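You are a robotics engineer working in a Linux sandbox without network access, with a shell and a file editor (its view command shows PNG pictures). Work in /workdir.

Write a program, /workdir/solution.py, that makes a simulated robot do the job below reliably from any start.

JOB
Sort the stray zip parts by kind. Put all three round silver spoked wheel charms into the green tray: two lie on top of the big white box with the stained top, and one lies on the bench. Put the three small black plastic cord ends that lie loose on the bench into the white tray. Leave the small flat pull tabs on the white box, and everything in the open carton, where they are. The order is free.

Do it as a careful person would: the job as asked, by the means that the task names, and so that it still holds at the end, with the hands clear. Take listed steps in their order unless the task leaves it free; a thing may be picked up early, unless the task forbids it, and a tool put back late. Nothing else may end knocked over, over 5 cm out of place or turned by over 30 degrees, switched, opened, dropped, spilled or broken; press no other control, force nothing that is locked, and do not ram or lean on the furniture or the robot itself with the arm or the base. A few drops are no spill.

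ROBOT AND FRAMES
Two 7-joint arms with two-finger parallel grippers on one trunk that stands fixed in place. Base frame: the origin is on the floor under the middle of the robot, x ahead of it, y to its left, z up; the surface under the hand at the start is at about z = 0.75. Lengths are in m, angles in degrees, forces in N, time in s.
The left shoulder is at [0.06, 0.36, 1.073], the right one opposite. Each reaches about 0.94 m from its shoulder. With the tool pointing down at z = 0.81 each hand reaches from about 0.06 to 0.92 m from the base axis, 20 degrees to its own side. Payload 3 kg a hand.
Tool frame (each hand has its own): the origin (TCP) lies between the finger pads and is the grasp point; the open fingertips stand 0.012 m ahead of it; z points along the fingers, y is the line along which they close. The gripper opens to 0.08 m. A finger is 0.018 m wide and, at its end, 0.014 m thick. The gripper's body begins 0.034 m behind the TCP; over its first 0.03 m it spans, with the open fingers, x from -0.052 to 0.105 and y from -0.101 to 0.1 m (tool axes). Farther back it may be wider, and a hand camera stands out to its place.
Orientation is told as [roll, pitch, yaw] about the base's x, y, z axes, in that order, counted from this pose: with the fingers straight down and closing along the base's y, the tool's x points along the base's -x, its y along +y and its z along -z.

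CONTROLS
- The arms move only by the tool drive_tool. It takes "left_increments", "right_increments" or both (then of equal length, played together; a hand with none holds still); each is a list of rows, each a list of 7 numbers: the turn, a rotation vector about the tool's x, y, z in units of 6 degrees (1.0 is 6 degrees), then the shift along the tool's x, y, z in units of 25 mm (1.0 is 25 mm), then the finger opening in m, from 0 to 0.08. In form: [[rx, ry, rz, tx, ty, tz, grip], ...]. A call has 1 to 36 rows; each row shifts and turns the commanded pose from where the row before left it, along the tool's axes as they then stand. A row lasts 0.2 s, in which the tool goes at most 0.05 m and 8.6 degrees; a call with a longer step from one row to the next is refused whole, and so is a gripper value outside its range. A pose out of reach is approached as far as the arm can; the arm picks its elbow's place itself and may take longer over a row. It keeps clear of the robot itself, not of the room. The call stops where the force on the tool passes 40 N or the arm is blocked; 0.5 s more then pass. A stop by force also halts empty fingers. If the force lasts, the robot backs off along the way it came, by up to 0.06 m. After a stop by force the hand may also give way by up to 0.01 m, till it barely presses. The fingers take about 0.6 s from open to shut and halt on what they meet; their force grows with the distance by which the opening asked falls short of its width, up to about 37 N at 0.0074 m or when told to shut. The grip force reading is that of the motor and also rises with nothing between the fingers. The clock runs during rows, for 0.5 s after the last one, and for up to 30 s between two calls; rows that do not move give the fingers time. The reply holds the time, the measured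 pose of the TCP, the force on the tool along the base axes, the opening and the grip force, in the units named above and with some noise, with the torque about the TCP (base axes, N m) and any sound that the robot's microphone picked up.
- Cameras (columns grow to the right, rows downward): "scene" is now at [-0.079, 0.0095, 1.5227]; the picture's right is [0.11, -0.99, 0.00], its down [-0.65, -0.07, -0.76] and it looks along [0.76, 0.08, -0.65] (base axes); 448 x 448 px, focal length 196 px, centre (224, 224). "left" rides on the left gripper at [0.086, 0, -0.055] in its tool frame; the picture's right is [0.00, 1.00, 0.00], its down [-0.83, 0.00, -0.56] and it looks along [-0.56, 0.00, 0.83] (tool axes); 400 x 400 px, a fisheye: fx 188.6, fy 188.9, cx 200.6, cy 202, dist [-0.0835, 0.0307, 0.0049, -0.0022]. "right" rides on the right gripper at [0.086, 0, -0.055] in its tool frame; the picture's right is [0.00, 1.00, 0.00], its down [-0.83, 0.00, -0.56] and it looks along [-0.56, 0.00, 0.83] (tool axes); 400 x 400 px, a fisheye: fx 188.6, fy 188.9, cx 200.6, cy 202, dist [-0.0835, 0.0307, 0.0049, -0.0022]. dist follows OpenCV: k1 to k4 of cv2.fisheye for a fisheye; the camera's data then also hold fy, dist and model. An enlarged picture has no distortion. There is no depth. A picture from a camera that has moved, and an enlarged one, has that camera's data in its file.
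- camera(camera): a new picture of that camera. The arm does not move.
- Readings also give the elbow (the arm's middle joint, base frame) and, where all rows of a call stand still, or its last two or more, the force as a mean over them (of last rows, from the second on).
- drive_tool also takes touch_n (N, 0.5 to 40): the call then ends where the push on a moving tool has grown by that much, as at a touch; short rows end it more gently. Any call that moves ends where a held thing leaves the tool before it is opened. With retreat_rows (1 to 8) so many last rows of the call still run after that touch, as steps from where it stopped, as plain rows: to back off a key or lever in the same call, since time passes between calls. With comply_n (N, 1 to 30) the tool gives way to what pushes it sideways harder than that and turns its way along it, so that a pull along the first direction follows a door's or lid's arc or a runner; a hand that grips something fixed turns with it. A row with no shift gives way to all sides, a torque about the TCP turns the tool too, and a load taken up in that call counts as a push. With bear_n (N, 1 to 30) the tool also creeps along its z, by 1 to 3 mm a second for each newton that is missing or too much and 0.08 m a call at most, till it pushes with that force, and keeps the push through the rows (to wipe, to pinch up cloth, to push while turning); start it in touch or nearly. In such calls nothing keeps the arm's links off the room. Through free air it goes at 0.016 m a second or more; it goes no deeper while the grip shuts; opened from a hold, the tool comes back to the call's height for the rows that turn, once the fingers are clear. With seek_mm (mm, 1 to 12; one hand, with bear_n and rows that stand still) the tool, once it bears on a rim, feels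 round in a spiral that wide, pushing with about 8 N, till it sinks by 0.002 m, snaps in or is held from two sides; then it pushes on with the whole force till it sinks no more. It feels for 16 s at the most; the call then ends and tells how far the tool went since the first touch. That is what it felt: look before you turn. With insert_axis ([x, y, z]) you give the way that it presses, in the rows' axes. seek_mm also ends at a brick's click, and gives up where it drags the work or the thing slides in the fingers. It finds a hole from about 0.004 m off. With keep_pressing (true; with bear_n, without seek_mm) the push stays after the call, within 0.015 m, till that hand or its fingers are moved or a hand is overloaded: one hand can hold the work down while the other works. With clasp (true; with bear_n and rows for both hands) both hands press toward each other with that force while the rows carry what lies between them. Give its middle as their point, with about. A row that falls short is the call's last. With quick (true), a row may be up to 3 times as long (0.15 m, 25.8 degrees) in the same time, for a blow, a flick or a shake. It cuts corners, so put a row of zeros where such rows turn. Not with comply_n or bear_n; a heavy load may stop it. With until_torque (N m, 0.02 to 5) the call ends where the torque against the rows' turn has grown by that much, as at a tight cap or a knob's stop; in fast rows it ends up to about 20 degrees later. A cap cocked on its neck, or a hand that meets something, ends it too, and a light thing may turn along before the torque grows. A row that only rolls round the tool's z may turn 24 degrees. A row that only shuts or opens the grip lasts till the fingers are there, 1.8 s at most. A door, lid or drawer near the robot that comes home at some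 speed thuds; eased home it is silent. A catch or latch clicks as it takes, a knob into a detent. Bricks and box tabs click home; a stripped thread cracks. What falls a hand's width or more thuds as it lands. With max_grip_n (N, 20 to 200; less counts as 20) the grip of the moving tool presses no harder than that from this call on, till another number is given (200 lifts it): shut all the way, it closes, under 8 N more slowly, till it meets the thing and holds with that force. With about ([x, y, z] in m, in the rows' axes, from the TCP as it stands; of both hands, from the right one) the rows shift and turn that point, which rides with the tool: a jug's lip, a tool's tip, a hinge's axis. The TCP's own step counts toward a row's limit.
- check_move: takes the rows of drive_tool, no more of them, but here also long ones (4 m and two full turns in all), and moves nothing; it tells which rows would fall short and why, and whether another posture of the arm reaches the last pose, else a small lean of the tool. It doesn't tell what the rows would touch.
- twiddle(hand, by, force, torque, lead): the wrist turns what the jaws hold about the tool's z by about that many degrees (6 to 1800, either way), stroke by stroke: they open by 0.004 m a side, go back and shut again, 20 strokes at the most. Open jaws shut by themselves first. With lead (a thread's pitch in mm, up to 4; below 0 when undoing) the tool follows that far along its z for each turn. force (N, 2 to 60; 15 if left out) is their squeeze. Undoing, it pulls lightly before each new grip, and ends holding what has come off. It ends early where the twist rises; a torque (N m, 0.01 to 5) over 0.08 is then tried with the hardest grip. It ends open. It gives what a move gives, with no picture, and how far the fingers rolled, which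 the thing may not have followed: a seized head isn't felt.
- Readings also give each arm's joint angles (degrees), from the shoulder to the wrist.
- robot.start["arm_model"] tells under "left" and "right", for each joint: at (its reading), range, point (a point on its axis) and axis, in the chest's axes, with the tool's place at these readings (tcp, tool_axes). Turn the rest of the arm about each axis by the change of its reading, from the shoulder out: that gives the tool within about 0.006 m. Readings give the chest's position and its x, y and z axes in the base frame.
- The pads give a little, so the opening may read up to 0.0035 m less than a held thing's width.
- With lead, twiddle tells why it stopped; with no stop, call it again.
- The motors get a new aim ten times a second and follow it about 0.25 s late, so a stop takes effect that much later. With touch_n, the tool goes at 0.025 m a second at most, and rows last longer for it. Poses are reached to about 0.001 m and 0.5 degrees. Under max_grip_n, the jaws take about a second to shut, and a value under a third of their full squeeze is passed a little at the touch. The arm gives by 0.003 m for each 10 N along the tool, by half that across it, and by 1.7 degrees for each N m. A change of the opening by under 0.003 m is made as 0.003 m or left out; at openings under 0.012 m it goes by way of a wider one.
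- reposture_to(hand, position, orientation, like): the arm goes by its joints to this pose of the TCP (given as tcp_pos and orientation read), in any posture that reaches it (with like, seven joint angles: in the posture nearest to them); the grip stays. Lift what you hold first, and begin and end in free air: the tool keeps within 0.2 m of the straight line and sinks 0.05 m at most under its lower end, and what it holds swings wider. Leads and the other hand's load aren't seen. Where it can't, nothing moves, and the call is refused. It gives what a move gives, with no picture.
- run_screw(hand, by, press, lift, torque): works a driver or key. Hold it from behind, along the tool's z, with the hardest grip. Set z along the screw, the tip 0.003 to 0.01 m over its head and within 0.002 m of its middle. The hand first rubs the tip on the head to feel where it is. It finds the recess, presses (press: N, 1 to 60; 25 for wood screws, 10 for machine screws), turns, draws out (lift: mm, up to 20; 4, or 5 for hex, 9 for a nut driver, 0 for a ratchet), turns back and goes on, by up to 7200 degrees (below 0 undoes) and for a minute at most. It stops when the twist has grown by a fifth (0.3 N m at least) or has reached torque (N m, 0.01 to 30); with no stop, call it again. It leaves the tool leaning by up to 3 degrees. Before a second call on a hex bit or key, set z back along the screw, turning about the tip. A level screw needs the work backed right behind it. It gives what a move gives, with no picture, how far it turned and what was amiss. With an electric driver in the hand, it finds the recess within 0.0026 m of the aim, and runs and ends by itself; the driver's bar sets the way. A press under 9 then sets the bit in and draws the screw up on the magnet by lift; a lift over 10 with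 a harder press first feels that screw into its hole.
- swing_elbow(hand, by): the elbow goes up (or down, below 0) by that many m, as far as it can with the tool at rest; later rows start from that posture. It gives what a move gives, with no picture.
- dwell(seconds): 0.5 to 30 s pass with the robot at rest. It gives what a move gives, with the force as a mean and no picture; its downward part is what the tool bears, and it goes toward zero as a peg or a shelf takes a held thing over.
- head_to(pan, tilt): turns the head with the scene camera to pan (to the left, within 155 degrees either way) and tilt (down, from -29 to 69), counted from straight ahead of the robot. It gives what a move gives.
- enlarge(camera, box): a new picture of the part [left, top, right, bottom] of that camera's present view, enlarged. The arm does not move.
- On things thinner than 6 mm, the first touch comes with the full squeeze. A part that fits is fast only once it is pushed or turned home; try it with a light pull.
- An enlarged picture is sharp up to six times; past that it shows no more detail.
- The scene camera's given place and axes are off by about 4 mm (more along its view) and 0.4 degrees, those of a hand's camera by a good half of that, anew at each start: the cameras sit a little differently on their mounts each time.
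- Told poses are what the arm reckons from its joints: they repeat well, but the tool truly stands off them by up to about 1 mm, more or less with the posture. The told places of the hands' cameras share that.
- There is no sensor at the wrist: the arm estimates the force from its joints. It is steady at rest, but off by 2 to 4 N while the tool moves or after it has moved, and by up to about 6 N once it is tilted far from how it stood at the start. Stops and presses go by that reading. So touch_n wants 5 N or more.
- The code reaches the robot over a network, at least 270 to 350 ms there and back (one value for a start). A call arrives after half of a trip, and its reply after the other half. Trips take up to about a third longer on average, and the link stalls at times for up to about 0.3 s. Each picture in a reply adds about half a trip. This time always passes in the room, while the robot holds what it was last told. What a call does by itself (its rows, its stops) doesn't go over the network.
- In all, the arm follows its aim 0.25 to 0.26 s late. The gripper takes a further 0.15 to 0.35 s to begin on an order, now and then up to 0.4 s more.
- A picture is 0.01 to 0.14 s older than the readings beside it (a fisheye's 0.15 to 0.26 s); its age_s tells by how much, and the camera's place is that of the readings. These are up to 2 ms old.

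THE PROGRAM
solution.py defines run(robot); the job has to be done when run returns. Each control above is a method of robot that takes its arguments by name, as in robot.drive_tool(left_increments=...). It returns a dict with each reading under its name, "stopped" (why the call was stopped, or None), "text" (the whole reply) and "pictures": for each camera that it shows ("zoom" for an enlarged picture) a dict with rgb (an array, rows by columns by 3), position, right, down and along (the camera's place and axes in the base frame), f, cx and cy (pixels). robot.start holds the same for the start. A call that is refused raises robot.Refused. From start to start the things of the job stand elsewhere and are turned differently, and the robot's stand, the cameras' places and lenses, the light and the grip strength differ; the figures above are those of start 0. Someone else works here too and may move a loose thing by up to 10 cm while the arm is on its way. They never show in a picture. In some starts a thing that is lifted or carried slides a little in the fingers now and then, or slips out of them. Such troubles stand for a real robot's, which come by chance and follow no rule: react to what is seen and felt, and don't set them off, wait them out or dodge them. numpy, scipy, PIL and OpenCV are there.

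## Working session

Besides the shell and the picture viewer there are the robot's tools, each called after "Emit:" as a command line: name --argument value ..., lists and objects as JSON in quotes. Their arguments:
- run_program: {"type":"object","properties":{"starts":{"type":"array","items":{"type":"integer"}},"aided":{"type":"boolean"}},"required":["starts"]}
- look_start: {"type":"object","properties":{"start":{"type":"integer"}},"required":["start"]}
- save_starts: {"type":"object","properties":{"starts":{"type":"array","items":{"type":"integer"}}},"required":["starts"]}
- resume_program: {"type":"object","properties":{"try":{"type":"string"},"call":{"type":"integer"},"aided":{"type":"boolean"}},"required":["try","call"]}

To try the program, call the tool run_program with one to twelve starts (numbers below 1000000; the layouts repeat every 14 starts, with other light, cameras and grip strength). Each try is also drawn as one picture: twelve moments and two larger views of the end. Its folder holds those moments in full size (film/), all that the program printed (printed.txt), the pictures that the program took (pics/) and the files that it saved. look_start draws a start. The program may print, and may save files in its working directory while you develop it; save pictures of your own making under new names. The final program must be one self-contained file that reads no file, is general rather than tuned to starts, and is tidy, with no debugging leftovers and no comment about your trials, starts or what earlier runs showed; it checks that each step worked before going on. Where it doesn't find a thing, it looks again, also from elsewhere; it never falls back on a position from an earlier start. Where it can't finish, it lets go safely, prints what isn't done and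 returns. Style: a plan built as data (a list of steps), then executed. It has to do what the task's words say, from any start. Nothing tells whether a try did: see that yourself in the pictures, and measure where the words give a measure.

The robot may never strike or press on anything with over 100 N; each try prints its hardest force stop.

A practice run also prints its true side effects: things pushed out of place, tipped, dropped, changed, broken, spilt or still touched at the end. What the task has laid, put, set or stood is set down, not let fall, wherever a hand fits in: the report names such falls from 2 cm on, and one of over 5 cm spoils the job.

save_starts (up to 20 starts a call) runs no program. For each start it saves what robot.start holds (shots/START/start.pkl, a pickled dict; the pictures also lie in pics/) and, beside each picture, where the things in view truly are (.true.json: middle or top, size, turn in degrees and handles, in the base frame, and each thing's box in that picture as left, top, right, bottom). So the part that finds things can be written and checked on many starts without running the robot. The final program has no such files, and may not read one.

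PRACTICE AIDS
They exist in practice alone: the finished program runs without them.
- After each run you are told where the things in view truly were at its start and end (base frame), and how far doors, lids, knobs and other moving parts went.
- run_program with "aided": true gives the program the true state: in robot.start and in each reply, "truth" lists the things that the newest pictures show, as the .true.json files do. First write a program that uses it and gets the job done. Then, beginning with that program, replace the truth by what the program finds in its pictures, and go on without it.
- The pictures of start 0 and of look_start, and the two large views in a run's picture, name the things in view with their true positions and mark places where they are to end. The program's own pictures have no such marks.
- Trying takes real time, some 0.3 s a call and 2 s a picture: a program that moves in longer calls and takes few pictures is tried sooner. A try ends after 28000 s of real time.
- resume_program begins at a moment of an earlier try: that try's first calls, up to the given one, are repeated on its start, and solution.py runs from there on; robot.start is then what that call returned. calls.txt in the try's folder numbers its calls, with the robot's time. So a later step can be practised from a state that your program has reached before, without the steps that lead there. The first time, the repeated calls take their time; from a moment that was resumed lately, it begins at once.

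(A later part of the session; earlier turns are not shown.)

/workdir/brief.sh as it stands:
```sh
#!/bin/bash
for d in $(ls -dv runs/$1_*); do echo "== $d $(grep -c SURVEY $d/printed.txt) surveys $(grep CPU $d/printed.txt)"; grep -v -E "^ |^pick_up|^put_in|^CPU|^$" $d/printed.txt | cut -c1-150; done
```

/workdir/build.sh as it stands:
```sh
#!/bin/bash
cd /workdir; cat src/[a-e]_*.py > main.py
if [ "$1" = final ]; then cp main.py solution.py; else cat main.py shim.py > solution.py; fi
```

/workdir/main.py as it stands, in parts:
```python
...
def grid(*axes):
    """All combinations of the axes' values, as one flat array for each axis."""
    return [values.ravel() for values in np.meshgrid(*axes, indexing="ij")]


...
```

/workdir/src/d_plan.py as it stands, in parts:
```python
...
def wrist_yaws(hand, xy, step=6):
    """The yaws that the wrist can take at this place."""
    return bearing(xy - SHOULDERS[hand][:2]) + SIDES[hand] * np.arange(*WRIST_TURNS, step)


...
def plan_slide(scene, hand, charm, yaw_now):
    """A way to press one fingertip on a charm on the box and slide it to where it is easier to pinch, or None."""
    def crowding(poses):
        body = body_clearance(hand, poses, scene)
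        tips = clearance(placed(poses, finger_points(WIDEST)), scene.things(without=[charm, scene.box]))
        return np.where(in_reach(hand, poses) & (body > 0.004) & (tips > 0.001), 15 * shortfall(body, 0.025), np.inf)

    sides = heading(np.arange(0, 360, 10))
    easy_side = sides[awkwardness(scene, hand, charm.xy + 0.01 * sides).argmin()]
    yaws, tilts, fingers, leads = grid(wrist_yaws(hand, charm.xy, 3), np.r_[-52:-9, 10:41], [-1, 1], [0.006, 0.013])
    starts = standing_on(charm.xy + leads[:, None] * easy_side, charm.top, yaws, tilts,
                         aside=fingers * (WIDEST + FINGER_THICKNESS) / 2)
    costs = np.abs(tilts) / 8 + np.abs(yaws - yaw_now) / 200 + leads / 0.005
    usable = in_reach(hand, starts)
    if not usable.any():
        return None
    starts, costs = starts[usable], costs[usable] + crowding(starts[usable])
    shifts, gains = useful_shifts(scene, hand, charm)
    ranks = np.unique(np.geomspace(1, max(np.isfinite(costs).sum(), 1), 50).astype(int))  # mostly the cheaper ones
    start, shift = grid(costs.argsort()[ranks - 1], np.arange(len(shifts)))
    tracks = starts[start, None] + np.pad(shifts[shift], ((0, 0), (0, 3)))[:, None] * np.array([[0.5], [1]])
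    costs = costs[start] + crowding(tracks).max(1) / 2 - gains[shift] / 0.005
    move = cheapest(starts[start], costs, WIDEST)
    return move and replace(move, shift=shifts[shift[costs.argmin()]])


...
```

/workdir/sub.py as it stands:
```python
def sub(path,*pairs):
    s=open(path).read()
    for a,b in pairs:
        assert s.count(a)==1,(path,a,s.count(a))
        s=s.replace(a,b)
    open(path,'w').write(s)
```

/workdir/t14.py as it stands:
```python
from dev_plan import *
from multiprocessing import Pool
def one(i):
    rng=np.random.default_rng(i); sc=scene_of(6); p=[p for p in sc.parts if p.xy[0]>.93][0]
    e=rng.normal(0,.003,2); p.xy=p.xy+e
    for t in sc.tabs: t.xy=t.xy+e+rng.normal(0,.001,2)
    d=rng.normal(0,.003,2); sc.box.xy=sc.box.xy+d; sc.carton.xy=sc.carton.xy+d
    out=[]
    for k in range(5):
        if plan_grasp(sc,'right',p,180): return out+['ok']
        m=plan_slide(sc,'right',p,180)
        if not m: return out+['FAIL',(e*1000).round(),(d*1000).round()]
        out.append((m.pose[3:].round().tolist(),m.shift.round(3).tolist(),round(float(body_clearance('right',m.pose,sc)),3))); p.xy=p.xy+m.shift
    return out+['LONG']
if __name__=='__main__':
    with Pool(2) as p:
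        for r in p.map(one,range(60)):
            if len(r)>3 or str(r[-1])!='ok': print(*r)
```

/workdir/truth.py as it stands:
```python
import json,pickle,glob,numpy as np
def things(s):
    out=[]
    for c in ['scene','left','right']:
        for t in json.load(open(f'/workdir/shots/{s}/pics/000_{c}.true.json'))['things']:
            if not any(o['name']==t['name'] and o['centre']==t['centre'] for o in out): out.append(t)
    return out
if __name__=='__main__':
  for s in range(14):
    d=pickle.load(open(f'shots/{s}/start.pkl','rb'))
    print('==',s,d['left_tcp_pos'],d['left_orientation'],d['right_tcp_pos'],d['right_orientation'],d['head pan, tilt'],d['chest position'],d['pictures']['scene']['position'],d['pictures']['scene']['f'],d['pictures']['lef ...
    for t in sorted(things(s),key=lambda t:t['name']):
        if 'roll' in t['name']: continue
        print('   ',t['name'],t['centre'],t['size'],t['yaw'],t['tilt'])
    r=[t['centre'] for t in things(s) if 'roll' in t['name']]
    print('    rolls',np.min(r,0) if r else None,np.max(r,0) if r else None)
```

```bash
cd /workdir && python - <<'E'
from sub import sub
sub('src/d_plan.py',
('''    yaws, tilts, fingers, leads = grid(wrist_yaws(hand, charm.xy, 3), np.r_[-52:-9, 10:41], [-1, 1], [0.006, 0.013])
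''','''    yaws, tilts, fingers, leads = grid(wrist_yaws(hand, charm.xy, 3), np.r_[-52:-9, 10:41], [-1, 1],
                                       [0.006, 0.013, 0.016])  # how far from the charm's middle the finger presses
'''),
("leads / 0.005","(leads / 0.012) ** 8"))
E
./build.sh; export OMP_NUM_THREADS=1; python t14.py 2>&1 | tail -24 | sed 's/, /,/g'; (python dev_plan.py 0 1 2 3 4 5 6 > pics/a.txt &  python dev_plan.py 7 8 9 10 11 12 13 > pics/b.txt; wait); cat pics/a.txt pics/b.txt | sed 's/  */ /g' | awk '/==|slide|Error|line/ {print; next} {for(i=1;i<=NF;i++) if($i=="->") c=$(i-1); if (c>6 || $NF>4 || (/cord/ && c>1)) print}'
```

```text
FAIL [ 6. -8.] [-3. 10.]
FAIL [ 5. -9.] [-2.  2.]
FAIL [-1. -3.] [5. 9.]
([178.0,-50.0],[-0.008,0.018],0.009) ([206.0,-39.0],[-0.005,0.06],0.008) ([210.0,-34.0],[-0.069,0.012],0.029) ok
([175.0,-52.0],[-0.013,0.015],0.013) FAIL [-3. -1.] [ 3. -1.]
FAIL [ 3. -9.] [2. 6.]
([179.0,-49.0],[-0.01,0.017],0.011) ([207.0,-36.0],[0.0,0.04],0.017) ([209.0,-35.0],[-0.066,0.024],0.025) ok
([179.0,-49.0],[-0.015,0.013],0.014) FAIL [-3.  5.] [6. 1.]
== 0 9.1 s 6 parts 6
 r whee [0.899 0.001] [191. -46.] 0.049 6.7 -> [0.291>0.291] [-0. -0.018] [135. -36.] 2.9
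== 1 13.1 s 6 parts 6
== 2 11.9 s 6 parts 6
 r whee [ 0.921 -0.072] [192. -40.] 0.049 7.8 -> [0.162>0.162] [-0. 0.018] [ 95. -24.] 3.4
 l cord [ 0.65 -0.064] [-42. 14.] 0.027 20.1 -> [0.157>0.157] [0. 0.018] [-38. 6.] 1.6
== 3 10.2 s 6 parts 6
 slide [ 0.848 -0.13 ] [-188. -41.] [-0.04 0.069] -17.3 0.024
== 4 11.8 s 6 parts 6
 slide [ 0.905 -0.127] [36. 19.] [-0.04 0.057] -9.0 0.018
== 5 8.6 s 6 parts 6
 r whee [0.783 0.033] [-1. 6.] 0.049 0.8 -> [0.251>0.251] [-0. -0.018] [-13. 12.] 5.9
== 6 7.6 s 6 parts 6
 slide [ 0.946 -0.148] [181. -49.] [-0.027 0.075] 7.6 0.009
 r whee [ 0.919 -0.073] [198. -38.] 0.049 7.5 -> [0.256>0.256] [0. 0.] [206. -24.] 3.2
== 7 9.2 s 6 parts 6
 r cord [ 0.612 -0.237] [-35. 0.] 0.027 1.3 -> [0.224>0.224] [0.031 0. ] [59. 0.] -5.0
 l cord [ 0.654 -0.001] [-49. 4.] 0.027 2.0 -> [0.225>0.225] [-0. 0.018] [-31. 0.] 1.4
== 8 10.5 s 6 parts 6
 l cord [ 0.649 -0.055] [-65. 14.] 0.027 7.1 -> [0.214>0.214] [0. 0.018] [-139. 12.] 1.9
== 9 8.3 s 6 parts 6
== 10 11.3 s 6 parts 6
 r cord [ 0.622 -0.197] [-50. -2.] 0.027 3.0 -> [0.282>0.282] [-0. -0.018] [20. 0.] 1.8
== 11 7.7 s 6 parts 6
== 12 2.9 s 4 parts 4
 r whee [ 0.902 -0.163] [139. -46.] 0.049 7.5 -> [0.278>0.278] [-0. -0.018] [116. -18.] 3.2
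== 13 10.2 s 6 parts 6
 l cord [0.57 0.268] [20. 0.] 0.033 8.3 -> [-0.003>0.041] [-0.031 -0. ] [3. 0.] -5.8
 l cord [0.608 0.193] [31. 0.] 0.033 8.3 -> [0.033>0.033] [0.031 0. ] [3. 0.] -5.7
```

Emit:
run_program --starts '[42,44,45,46,47,48,49,50,51,52,54,62]' --aided true

```text
start 42: the program ran to its end; ended at 275 s after 121 calls; force stops 0; side effects: none; picture: runs/013_start42/film.png
truly, at the start (base frame, m): wheel charm middle [0.835, -0.05, 0.842], turned -122.0 degrees; green sorting tray middle [0.495, 0.142, 0.763], turned -135.0 degrees; wheel charm middle [0.52, 0.259, 0.752], turned 36.0 degrees; cord end middle [0.602, 0.198, 0.755], turned -153.0 degrees; white sorting tray middle [0.515, -0.223, 0.763], turned 151.0 degrees; cord end middle [0.609, -0.048, 0.755], turned 15.0 degrees; cord end middle [0.631, -0.005, 0.755], turned 156.0 degrees; zip pull tab middle [0.841, -0.168, 0.841], turned -20.0 degrees; long zip puller middle [0.804, -0.352, 0.768], turned 25.0 degrees; zip pull tab middle [0.824, -0.319, 0.764], turned -48.0 degrees; zip pull tab middle [0.833, -0.299, 0.763], turned 174.0 degrees; zip pull tab middle [0.9, -0.143, 0.841], turned 61.0 degrees; zip pull tab middle [0.793, -0.369, 0.766], turned 10.0 degrees; zip pull tab middle [0.904, -0.117, 0.841], turned -165.0 degrees; teardrop zip puller middle [0.851, -0.324, 0.764], turned -12.0 degrees; open parts carton middle [0.877, -0.333, 0.822], turned -90.0 degrees
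truly, at the end (base frame, m): wheel charm middle [0.514, 0.163, 0.756], turned -70.0 degrees; green sorting tray middle [0.495, 0.142, 0.763], turned -135.0 degrees; wheel charm middle [0.508, 0.128, 0.756], turned 24.0 degrees; wheel charm middle [0.471, 0.122, 0.756], turned 56.0 degrees; cord end middle [0.489, -0.205, 0.759], turned 166.0 degrees; white sorting tray middle [0.515, -0.223, 0.763], turned 151.0 degrees; cord end middle [0.538, -0.236, 0.759], turned -14.0 degrees; cord end middle [0.502, -0.238, 0.759], turned -134.0 degrees
truly, parts that move: tape reel turns from 0 (shut) to 360 (open) degrees: -0 at the start, -0 to -0 on the way, -0 at the end

start 44: the program ran to its end; ended at 396 s after 155 calls; force stops 0; side effects: none; picture: runs/013_start44/film.png
truly, at the start (base frame, m): wheel charm middle [0.77, -0.122, 0.842], turned -176.0 degrees; green sorting tray middle [0.567, 0.138, 0.763], turned 5.0 degrees; wheel charm middle [0.921, -0.072, 0.842], turned 68.0 degrees; wheel charm middle [0.573, 0.044, 0.752], turned 17.0 degrees; white sorting tray middle [0.607, -0.143, 0.763], turned -173.0 degrees; cord end middle [0.552, -0.034, 0.755], turned 13.0 degrees; roll of small bags middle [0.726, 0.246, 0.773], turned 4.0 degrees; roll of small bags middle [0.725, 0.263, 0.773], turned 4.0 degrees; roll of small bags middle [0.72, 0.254, 0.761], turned 4.0 degrees; roll of small bags middle [0.722, 0.237, 0.761], turned 4.0 degrees; roll of small bags middle [0.723, 0.297, 0.773], turned 4.0 degrees; roll of small bags middle [0.722, 0.272, 0.761], turned 4.0 degrees; roll of small bags middle [0.723, 0.289, 0.761], turned 4.0 degrees; roll of small bags middle [0.72, 0.332, 0.773], turned 4.0 degrees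; roll of small bags middle [0.72, 0.306, 0.761], turned 4.0 degrees; roll of small bags middle [0.716, 0.323, 0.761], turned 4.0 degrees
truly, at the end (base frame, m): wheel charm middle [0.539, 0.135, 0.756], turned -108.0 degrees; green sorting tray middle [0.567, 0.137, 0.763], turned 6.0 degrees; wheel charm middle [0.564, 0.157, 0.756], turned 170.0 degrees; wheel charm middle [0.6, 0.142, 0.756], turned 78.0 degrees; cord end middle [0.64, -0.137, 0.759], turned 173.0 degrees; white sorting tray middle [0.608, -0.144, 0.763], turned -173.0 degrees; cord end middle [0.577, -0.15, 0.759], turned -158.0 degrees; cord end middle [0.615, -0.165, 0.759], turned 106.0 degrees
truly, parts that move: tape reel turns from 0 (shut) to 360 (open) degrees: -0 at the start, -0 to -0 on the way, -0 at the end

start 45: the program ran to its end; ended at 323 s after 130 calls; force stops 0; side effects: none; picture: runs/013_start45/film.png
truly, at the start (base frame, m): wheel charm middle [0.771, -0.137, 0.842], turned -62.0 degrees; green sorting tray middle [0.496, 0.304, 0.763], turned 132.0 degrees; wheel charm middle [0.848, -0.13, 0.842], turned -98.0 degrees; wheel charm middle [0.628, 0.176, 0.752], turned 153.0 degrees; cord end middle [0.613, -0.116, 0.755], turned 15.0 degrees; white sorting tray middle [0.501, -0.092, 0.763], turned -91.0 degrees; cord end middle [0.516, 0.095, 0.755], turned 125.0 degrees; cord end middle [0.652, 0.052, 0.755], turned 42.0 degrees; roll of small bags middle [0.726, 0.246, 0.773], turned 4.0 degrees; roll of small bags middle [0.725, 0.263, 0.773], turned 4.0 degrees; roll of small bags middle [0.722, 0.237, 0.761], turned 4.0 degrees; roll of small bags middle [0.72, 0.254, 0.761], turned 4.0 degrees; roll of small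 bags middle [0.723, 0.297, 0.773], turned 4.0 degrees; roll of small bags middle [0.722, 0.272, 0.761], turned 4.0 degrees; roll of small bags middle [0.723, 0.289, 0.761], turned 4.0 degrees; roll of small bags middle [0.72, 0.332, 0.773], turned 4.0 degrees
truly, at the end (base frame, m): wheel charm middle [0.515, 0.284, 0.756], turned 164.0 degrees; green sorting tray middle [0.496, 0.304, 0.763], turned 132.0 degrees; wheel charm middle [0.484, 0.291, 0.758], turned -30.0 degrees; wheel charm middle [0.477, 0.33, 0.756], turned 81.0 degrees; cord end middle [0.499, -0.118, 0.759], turned 73.0 degrees; white sorting tray middle [0.501, -0.092, 0.763], turned -91.0 degrees; cord end middle [0.505, -0.06, 0.759], turned 104.0 degrees

start 46: the program ran to its end; ended at 301 s after 129 calls; force stops 0; side effects: none; picture: runs/013_start46/film.png
truly, at the start (base frame, m): green sorting tray middle [0.556, 0.211, 0.763], turned -71.0 degrees; wheel charm middle [0.905, -0.127, 0.842], turned 180.0 degrees; wheel charm middle [0.703, -0.082, 0.752], turned -95.0 degrees; white sorting tray middle [0.626, -0.145, 0.763], turned 90.0 degrees; roll of small bags middle [0.773, 0.298, 0.773], turned 4.0 degrees; roll of small bags middle [0.775, 0.264, 0.773], turned 4.0 degrees; roll of small bags middle [0.77, 0.332, 0.773], turned 4.0 degrees; roll of small bags middle [0.776, 0.246, 0.773], turned 4.0 degrees; roll of small bags middle [0.766, 0.323, 0.761], turned 4.0 degrees; roll of small bags middle [0.764, 0.34, 0.761], turned 4.0 degrees; roll of small bags middle [0.772, 0.272, 0.761], turned 4.0 degrees; roll of small bags middle [0.77, 0.306, 0.761], turned 4.0 degrees; roll of small bags middle [0.773, 0.289, 0.761], turned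 4.0 degrees; roll of small bags middle [0.772, 0.237, 0.761], turned 4.0 degrees; roll of small bags middle [0.766, 0.357, 0.761], turned 4.0 degrees; roll of small bags middle [0.767, 0.374, 0.761], turned 4.0 degrees
truly, at the end (base frame, m): wheel charm middle [0.548, 0.24, 0.756], turned -144.0 degrees; green sorting tray middle [0.556, 0.212, 0.763], turned -72.0 degrees; wheel charm middle [0.542, 0.205, 0.756], turned -161.0 degrees; wheel charm middle [0.567, 0.184, 0.756], turned -161.0 degrees; cord end middle [0.628, -0.108, 0.759], turned -105.0 degrees; white sorting tray middle [0.627, -0.144, 0.763], turned 91.0 degrees; cord end middle [0.629, -0.171, 0.759], turned -105.0 degrees; cord end middle [0.65, -0.143, 0.759], turned -165.0 degrees
truly, parts that move: tape reel turns from 0 (shut) to 360 (open) degrees: -0 at the start, -0 to -0 on the way, -0 at the end

start 47: the program ran to its end; ended at 294 s after 123 calls; force stops 0; side effects: none; picture: runs/013_start47/film.png
truly, at the start (base frame, m): wheel charm middle [0.783, 0.033, 0.842], turned -6.0 degrees; green sorting tray middle [0.565, 0.218, 0.763], turned -103.0 degrees; wheel charm middle [0.779, -0.045, 0.842], turned -122.0 degrees; wheel charm middle [0.651, -0.075, 0.752], turned 137.0 degrees; cord end middle [0.574, 0.082, 0.755], turned 75.0 degrees; white sorting tray middle [0.606, -0.22, 0.763], turned -125.0 degrees; cord end middle [0.641, -0.042, 0.755], turned -26.0 degrees; cord end middle [0.623, 0.009, 0.755], turned 80.0 degrees; roll of small bags middle [0.726, 0.246, 0.773], turned 4.0 degrees; roll of small bags middle [0.725, 0.263, 0.773], turned 4.0 degrees; roll of small bags middle [0.723, 0.297, 0.773], turned 4.0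 degrees; roll of small bags middle [0.722, 0.237, 0.761], turned 4.0 degrees; roll of small bags middle [0.72, 0.254, 0.761], turned 4.0 degrees; roll of small bags middle [0.722, 0.272, 0.761], turned 4.0 degrees; roll of small bags middle [0.72, 0.332, 0.773], turned 4.0 degrees; roll of small bags middle [0.723, 0.289, 0.761], turned 4.0 degrees
truly, at the end (base frame, m): wheel charm middle [0.548, 0.22, 0.758], turned -79.0 degrees; green sorting tray middle [0.565, 0.218, 0.763], turned -103.0 degrees; wheel charm middle [0.574, 0.247, 0.756], turned -59.0 degrees; wheel charm middle [0.559, 0.19, 0.756], turned 77.0 degrees; cord end middle [0.59, -0.244, 0.759], turned 40.0 degrees; white sorting tray middle [0.606, -0.221, 0.763], turned -125.0 degrees; cord end middle [0.63, -0.217, 0.759], turned -35.0 degrees; cord end middle [0.617, -0.192, 0.759], turned 25.0 degrees

start 48: the program ran to its end; ended at 302 s after 132 calls; force stops 0; side effects: none; picture: runs/013_start48/film.png
truly, at the start (base frame, m): wheel charm middle [0.946, -0.148, 0.842], turned -29.0 degrees; green sorting tray middle [0.508, 0.201, 0.763], turned 161.0 degrees; wheel charm middle [0.779, -0.104, 0.842], turned 85.0 degrees; wheel charm middle [0.632, 0.088, 0.752], turned 139.0 degrees; cord end middle [0.533, 0.103, 0.755], turned -104.0 degrees; white sorting tray middle [0.578, -0.23, 0.763], turned 42.0 degrees; cord end middle [0.559, 0.068, 0.755], turned -107.0 degrees; cord end middle [0.52, -0.013, 0.755], turned -123.0 degrees; roll of small bags middle [0.723, 0.297, 0.773], turned 4.0 degrees; roll of small bags middle [0.72, 0.332, 0.773], turned 4.0 degrees; roll of small bags middle [0.725, 0.263, 0.773], turned 4.0 degrees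; roll of small bags middle [0.726, 0.246, 0.773], turned 4.0 degrees; roll of small bags middle [0.716, 0.323, 0.761], turned 4.0 degrees; roll of small bags middle [0.714, 0.34, 0.761], turned 4.0 degrees; roll of small bags middle [0.72, 0.306, 0.761], turned 4.0 degrees; roll of small bags middle [0.722, 0.272, 0.761], turned 4.0 degrees
truly, at the end (base frame, m): wheel charm middle [0.508, 0.2, 0.758], turned -11.0 degrees; green sorting tray middle [0.508, 0.201, 0.763], turned 161.0 degrees; wheel charm middle [0.481, 0.21, 0.756], turned 130.0 degrees; wheel charm middle [0.54, 0.188, 0.756], turned 123.0 degrees; cord end middle [0.601, -0.209, 0.759], turned -153.0 degrees; white sorting tray middle [0.578, -0.23, 0.763], turned 42.0 degrees; cord end middle [0.566, -0.215, 0.759], turned -48.0 degrees; cord end middle [0.555, -0.25, 0.759], turned 57.0 degrees
truly, parts that move: tape reel turns from 0 (shut) to 360 (open) degrees: -0 at the start, -0 to -0 on the way, -0 at the end

start 49: the program ran to its end; ended at 260 s after 121 calls; force stops 0; side effects: none; picture: runs/013_start49/film.png
truly, at the start (base frame, m): wheel charm middle [0.886, -0.013, 0.842], turned -60.0 degrees; green sorting tray middle [0.533, 0.27, 0.763], turned -98.0 degrees; wheel charm middle [0.778, 0.059, 0.842], turned -78.0 degrees; wheel charm middle [0.62, -0.087, 0.752], turned 45.0 degrees; cord end middle [0.612, -0.237, 0.755], turned -45.0 degrees; white sorting tray middle [0.516, -0.043, 0.763], turned 74.0 degrees; cord end middle [0.654, -0.001, 0.755], turned 124.0 degrees; cord end middle [0.6, 0.124, 0.755], turned 26.0 degrees; roll of small bags middle [0.726, 0.246, 0.773], turned 4.0 degrees; roll of small bags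 middle [0.725, 0.264, 0.773], turned 4.0 degrees; roll of small bags middle [0.723, 0.298, 0.773], turned 4.0 degrees; roll of small bags middle [0.72, 0.255, 0.761], turned 4.0 degrees; roll of small bags middle [0.722, 0.237, 0.761], turned 4.0 degrees; roll of small bags middle [0.72, 0.332, 0.773], turned 4.0 degrees; roll of small bags middle [0.722, 0.272, 0.761], turned 4.0 degrees; roll of small bags middle [0.723, 0.289, 0.761], turned 4.0 degrees
truly, at the end (base frame, m): wheel charm middle [0.517, 0.275, 0.756], turned -80.0 degrees; green sorting tray middle [0.534, 0.27, 0.763], turned -98.0 degrees; wheel charm middle [0.537, 0.303, 0.756], turned -25.0 degrees; wheel charm middle [0.532, 0.242, 0.756], turned -86.0 degrees; cord end middle [0.506, -0.076, 0.759], turned -89.0 degrees; white sorting tray middle [0.516, -0.043, 0.763], turned 74.0 degrees; cord end middle [0.516, -0.043, 0.759], turned 164.0 degrees; cord end middle [0.528, -0.009, 0.759], turned -90.0 degrees

start 50: the program ran to its end; ended at 289 s after 123 calls; force stops 0; side effects: none; picture: runs/013_start50/film.png
truly, at the start (base frame, m): wheel charm middle [0.911, 0.058, 0.842], turned -12.0 degrees; green sorting tray middle [0.511, 0.187, 0.763], turned 108.0 degrees; wheel charm middle [0.836, -0.06, 0.842], turned -38.0 degrees; wheel charm middle [0.641, -0.008, 0.752], turned -35.0 degrees; cord end middle [0.606, 0.106, 0.755], turned -41.0 degrees; white sorting tray middle [0.497, -0.174, 0.763], turned -49.0 degrees; cord end middle [0.649, -0.055, 0.755], turned 99.0 degrees; cord end middle [0.558, -0.016, 0.755], turned -156.0 degrees; roll of small bags middle [0.726, 0.246, 0.773], turned 4.0 degrees; roll of small bags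 middle [0.725, 0.263, 0.773], turned 4.0 degrees; roll of small bags middle [0.723, 0.297, 0.773], turned 4.0 degrees; roll of small bags middle [0.72, 0.254, 0.761], turned 4.0 degrees; roll of small bags middle [0.722, 0.237, 0.761], turned 4.0 degrees; roll of small bags middle [0.722, 0.272, 0.761], turned 4.0 degrees; roll of small bags middle [0.72, 0.332, 0.773], turned 4.0 degrees; roll of small bags middle [0.723, 0.289, 0.761], turned 4.0 degrees
truly, at the end (base frame, m): wheel charm middle [0.512, 0.187, 0.758], turned 63.0 degrees; green sorting tray middle [0.511, 0.187, 0.763], turned 108.0 degrees; wheel charm middle [0.502, 0.216, 0.756], turned 59.0 degrees; wheel charm middle [0.522, 0.156, 0.756], turned -80.0 degrees; cord end middle [0.479, -0.151, 0.759], turned -48.0 degrees; white sorting tray middle [0.498, -0.174, 0.763], turned -49.0 degrees; cord end middle [0.507, -0.168, 0.759], turned -154.0 degrees; cord end middle [0.517, -0.197, 0.759], turned 146.0 degrees

start 51: the program ran to its end; ended at 295 s after 123 calls; force stops 0; side effects: none; picture: runs/013_start51/film.png
truly, at the start (base frame, m): wheel charm middle [0.785, -0.107, 0.842], turned -30.0 degrees; green sorting tray middle [0.499, 0.164, 0.763], turned 141.0 degrees; wheel charm middle [0.834, -0.031, 0.842], turned -169.0 degrees; wheel charm middle [0.613, -0.157, 0.752], turned 168.0 degrees; cord end middle [0.536, -0.151, 0.755], turned -6.0 degrees; white sorting tray middle [0.57, -0.26, 0.763], turned 161.0 degrees; cord end middle [0.542, 0.065, 0.755], turned -43.0 degrees; cord end middle [0.643, 0.077, 0.755], turned 121.0 degrees; roll of small bags middle [0.726, 0.246, 0.773], turned 4.0 degrees; roll of small bags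 middle [0.725, 0.263, 0.773], turned 4.0 degrees; roll of small bags middle [0.723, 0.297, 0.773], turned 4.0 degrees; roll of small bags middle [0.72, 0.254, 0.761], turned 4.0 degrees; roll of small bags middle [0.722, 0.237, 0.761], turned 4.0 degrees; roll of small bags middle [0.722, 0.272, 0.761], turned 4.0 degrees; roll of small bags middle [0.72, 0.332, 0.773], turned 4.0 degrees; roll of small bags middle [0.723, 0.289, 0.761], turned 4.0 degrees
truly, at the end (base frame, m): wheel charm middle [0.476, 0.184, 0.756], turned 12.0 degrees; green sorting tray middle [0.499, 0.164, 0.763], turned 141.0 degrees; wheel charm middle [0.49, 0.151, 0.756], turned -129.0 degrees; wheel charm middle [0.525, 0.142, 0.756], turned 131.0 degrees; cord end middle [0.541, -0.251, 0.759], turned 176.0 degrees; white sorting tray middle [0.57, -0.26, 0.763], turned 161.0 degrees; cord end middle [0.603, -0.272, 0.759], turned -49.0 degrees; cord end middle [0.574, -0.244, 0.759], turned 57.0 degrees

start 52: the program ran to its end; ended at 401 s after 153 calls; force stops 0; side effects: none; picture: runs/013_start52/film.png
truly, at the start (base frame, m): wheel charm middle [0.892, -0.089, 0.842], turned -46.0 degrees; green sorting tray middle [0.533, 0.243, 0.763], turned -53.0 degrees; wheel charm middle [0.819, -0.009, 0.842], turned -7.0 degrees; wheel charm middle [0.499, -0.185, 0.752], turned -19.0 degrees; cord end middle [0.515, -0.02, 0.755], turned -46.0 degrees; white sorting tray middle [0.626, -0.097, 0.763], turned 125.0 degrees; cord end middle [0.622, -0.197, 0.755], turned -36.0 degrees; cord end middle [0.56, 0.015, 0.755], turned -20.0 degrees; roll of small bags middle [0.723, 0.247, 0.773], turned 4.0 degrees; roll of small bags middle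 [0.72, 0.282, 0.773], turned 4.0 degrees; roll of small bags middle [0.725, 0.213, 0.773], turned 4.0 degrees; roll of small bags middle [0.726, 0.196, 0.773], turned 4.0 degrees; roll of small bags middle [0.72, 0.256, 0.761], turned 4.0 degrees; roll of small bags middle [0.716, 0.273, 0.761], turned 4.0 degrees; roll of small bags middle [0.723, 0.239, 0.761], turned 4.0 degrees; roll of small bags middle [0.722, 0.222, 0.761], turned 4.0 degrees
truly, at the end (base frame, m): wheel charm middle [0.555, 0.212, 0.756], turned -125.0 degrees; green sorting tray middle [0.533, 0.243, 0.763], turned -53.0 degrees; wheel charm middle [0.531, 0.241, 0.758], turned 126.0 degrees; wheel charm middle [0.518, 0.27, 0.756], turned -76.0 degrees; cord end middle [0.612, -0.068, 0.759], turned -40.0 degrees; white sorting tray middle [0.626, -0.097, 0.763], turned 125.0 degrees; cord end middle [0.616, -0.101, 0.759], turned -11.0 degrees; cord end middle [0.647, -0.118, 0.759], turned -40.0 degrees
truly, parts that move: tape reel turns from 0 (shut) to 360 (open) degrees: -0 at the start, -0 to -0 on the way, -0 at the end

start 54: the program ran to its end; ended at 334 s after 142 calls; force stops 0; side effects: none; picture: runs/013_start54/film.png
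truly, at the start (base frame, m): wheel charm middle [0.865, 0.029, 0.842], turned 60.0 degrees; green sorting tray middle [0.598, 0.164, 0.763], turned -169.0 degrees; wheel charm middle [0.902, -0.163, 0.842], turned 170.0 degrees; wheel charm middle [0.596, -0.076, 0.752], turned 15.0 degrees; cord end middle [0.684, -0.201, 0.755], turned -3.0 degrees; white sorting tray middle [0.559, -0.299, 0.763], turned 11.0 degrees; cord end middle [0.692, -0.133, 0.755], turned -160.0 degrees; cord end middle [0.57, 0.077, 0.755], turned -110.0 degrees; roll of small bags middle [0.775, 0.214, 0.773], turned 4.0 degrees; roll of small bags middle [0.773, 0.248, 0.773], turned 4.0 degrees; roll of small bags middle [0.776, 0.196, 0.773], turned 4.0 degrees; roll of small bags middle [0.77, 0.282, 0.773], turned 4.0 degrees; roll of small bags middle [0.77, 0.205, 0.761], turned 4.0 degrees; roll of small bags middle [0.772, 0.222, 0.761], turned 4.0 degrees; roll of small bags middle [0.772, 0.187, 0.761], turned 4.0 degrees; roll of small bags middle [0.766, 0.273, 0.761], turned 4.0 degrees
truly, at the end (base frame, m): wheel charm middle [0.632, 0.169, 0.756], turned 82.0 degrees; green sorting tray middle [0.599, 0.164, 0.763], turned -169.0 degrees; wheel charm middle [0.6, 0.145, 0.756], turned -134.0 degrees; wheel charm middle [0.567, 0.159, 0.756], turned 27.0 degrees; white sorting tray middle [0.56, -0.299, 0.763], turned 11.0 degrees; cord end middle [0.598, -0.299, 0.759], turned -149.0 degrees
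truly, parts that move: tape reel turns from 0 (shut) to 360 (open) degrees: -0 at the start, -0 to -0 on the way, -0 at the end

start 62: the program ran to its end; ended at 326 s after 135 calls; force stops 0; side effects: none; picture: runs/013_start62/film.png
truly, at the start (base frame, m): wheel charm middle [0.946, -0.148, 0.842], turned -29.0 degrees; green sorting tray middle [0.508, 0.201, 0.763], turned 161.0 degrees; wheel charm middle [0.779, -0.104, 0.842], turned 85.0 degrees; wheel charm middle [0.632, 0.088, 0.752], turned 139.0 degrees; cord end middle [0.533, 0.103, 0.755], turned -104.0 degrees; white sorting tray middle [0.578, -0.23, 0.763], turned 42.0 degrees; cord end middle [0.559, 0.068, 0.755], turned -107.0 degrees; cord end middle [0.52, -0.013, 0.755], turned -123.0 degrees; roll of small bags middle [0.726, 0.246, 0.773], turned 4.0 degrees; roll of small bags middle [0.725, 0.263, 0.773], turned 4.0 degrees; roll of small bags middle [0.723, 0.297, 0.773], turned 4.0 degrees; roll of small bags middle [0.72, 0.254, 0.761], turned 4.0 degrees; roll of small bags middle [0.722, 0.237, 0.761], turned 4.0 degrees; roll of small bags middle [0.72, 0.332, 0.773], turned 4.0 degrees; roll of small bags middle [0.722, 0.272, 0.761], turned 4.0 degrees; roll of small bags middle [0.723, 0.289, 0.761], turned 4.0 degrees
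truly, at the end (base frame, m): wheel charm middle [0.514, 0.214, 0.758], turned 180.0 degrees; green sorting tray middle [0.508, 0.201, 0.763], turned 161.0 degrees; wheel charm middle [0.537, 0.191, 0.756], turned 122.0 degrees; wheel charm middle [0.479, 0.211, 0.756], turned 124.0 degrees; cord end middle [0.6, -0.21, 0.759], turned -153.0 degrees; white sorting tray middle [0.578, -0.23, 0.763], turned 42.0 degrees; cord end middle [0.567, -0.216, 0.759], turned -47.0 degrees; cord end middle [0.555, -0.252, 0.759], turned -123.0 degrees
truly, parts that move: tape reel turns from 0 (shut) to 360 (open) degrees: -0 at the start, -0 to -0 on the way, -0 at the end
```

```bash
cd /workdir && ls && wc -l src/*.py && ./brief.sh 013 | head -150
```

```text
brief.sh
build.sh
dev_plan.py
dev_see.py
fk.py
geo.py
lib0.py
main.py
pics
runs
search.py
search2.py
shim.py
shots
show.sh
solution.py
src
start0
sub.py
t1.py
t10.py
t11.py
t12.py
t13.py
t14.py
t15.py
t2.py
t3.py
t4.py
t5.py
t6.py
t7.py
t8.py
t9.py
tr.sh
truth.py
v.py
  104 src/a_things.py
  238 src/b_see.py
   79 src/c_scene.py
  295 src/d_plan.py
  429 src/e_job.py
 1145 total
== runs/013_start42 2 surveys CPU 64 WALL 425
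done: the charms are in the green tray and the cord ends in the white tray
== runs/013_start44 3 surveys CPU 112 WALL 582
the right arm was stopped in row 19 (right hand): the held thing left the tool; the commanded pose is now the measured one
the wheel charm slipped out of the right hand
done: the charms are in the green tray and the cord ends in the white tray
== runs/013_start45 2 surveys CPU 85 WALL 477
slide_closer: wheel charm, left hand
done: the charms are in the green tray and the cord ends in the white tray
== runs/013_start46 2 surveys CPU 84 WALL 487
slide_closer: wheel charm, right hand
done: the charms are in the green tray and the cord ends in the white tray
== runs/013_start47 2 surveys CPU 71 WALL 448
done: the charms are in the green tray and the cord ends in the white tray
== runs/013_start48 2 surveys CPU 73 WALL 476
slide_closer: wheel charm, right hand
done: the charms are in the green tray and the cord ends in the white tray
== runs/013_start49 2 surveys CPU 62 WALL 402
done: the charms are in the green tray and the cord ends in the white tray
== runs/013_start50 2 surveys CPU 70 WALL 440
done: the charms are in the green tray and the cord ends in the white tray
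== runs/013_start51 2 surveys CPU 65 WALL 426
done: the charms are in the green tray and the cord ends in the white tray
== runs/013_start52 4 surveys CPU 132 WALL 600
the wheel charm slipped out of the left hand
the right arm was stopped in row 3 (right hand): the held thing left the tool; the commanded pose is now the measured one
the wheel charm slipped out of the right hand
done: the charms are in the green tray and the cord ends in the white tray
== runs/013_start54 3 surveys CPU 85 WALL 497
the wheel charm slipped out of the right hand
done: the charms are in the green tray and the cord ends in the white tray
== runs/013_start62 2 surveys CPU 79 WALL 501
slide_closer: wheel charm, right hand
done: the charms are in the green tray and the cord ends in the white tray
```

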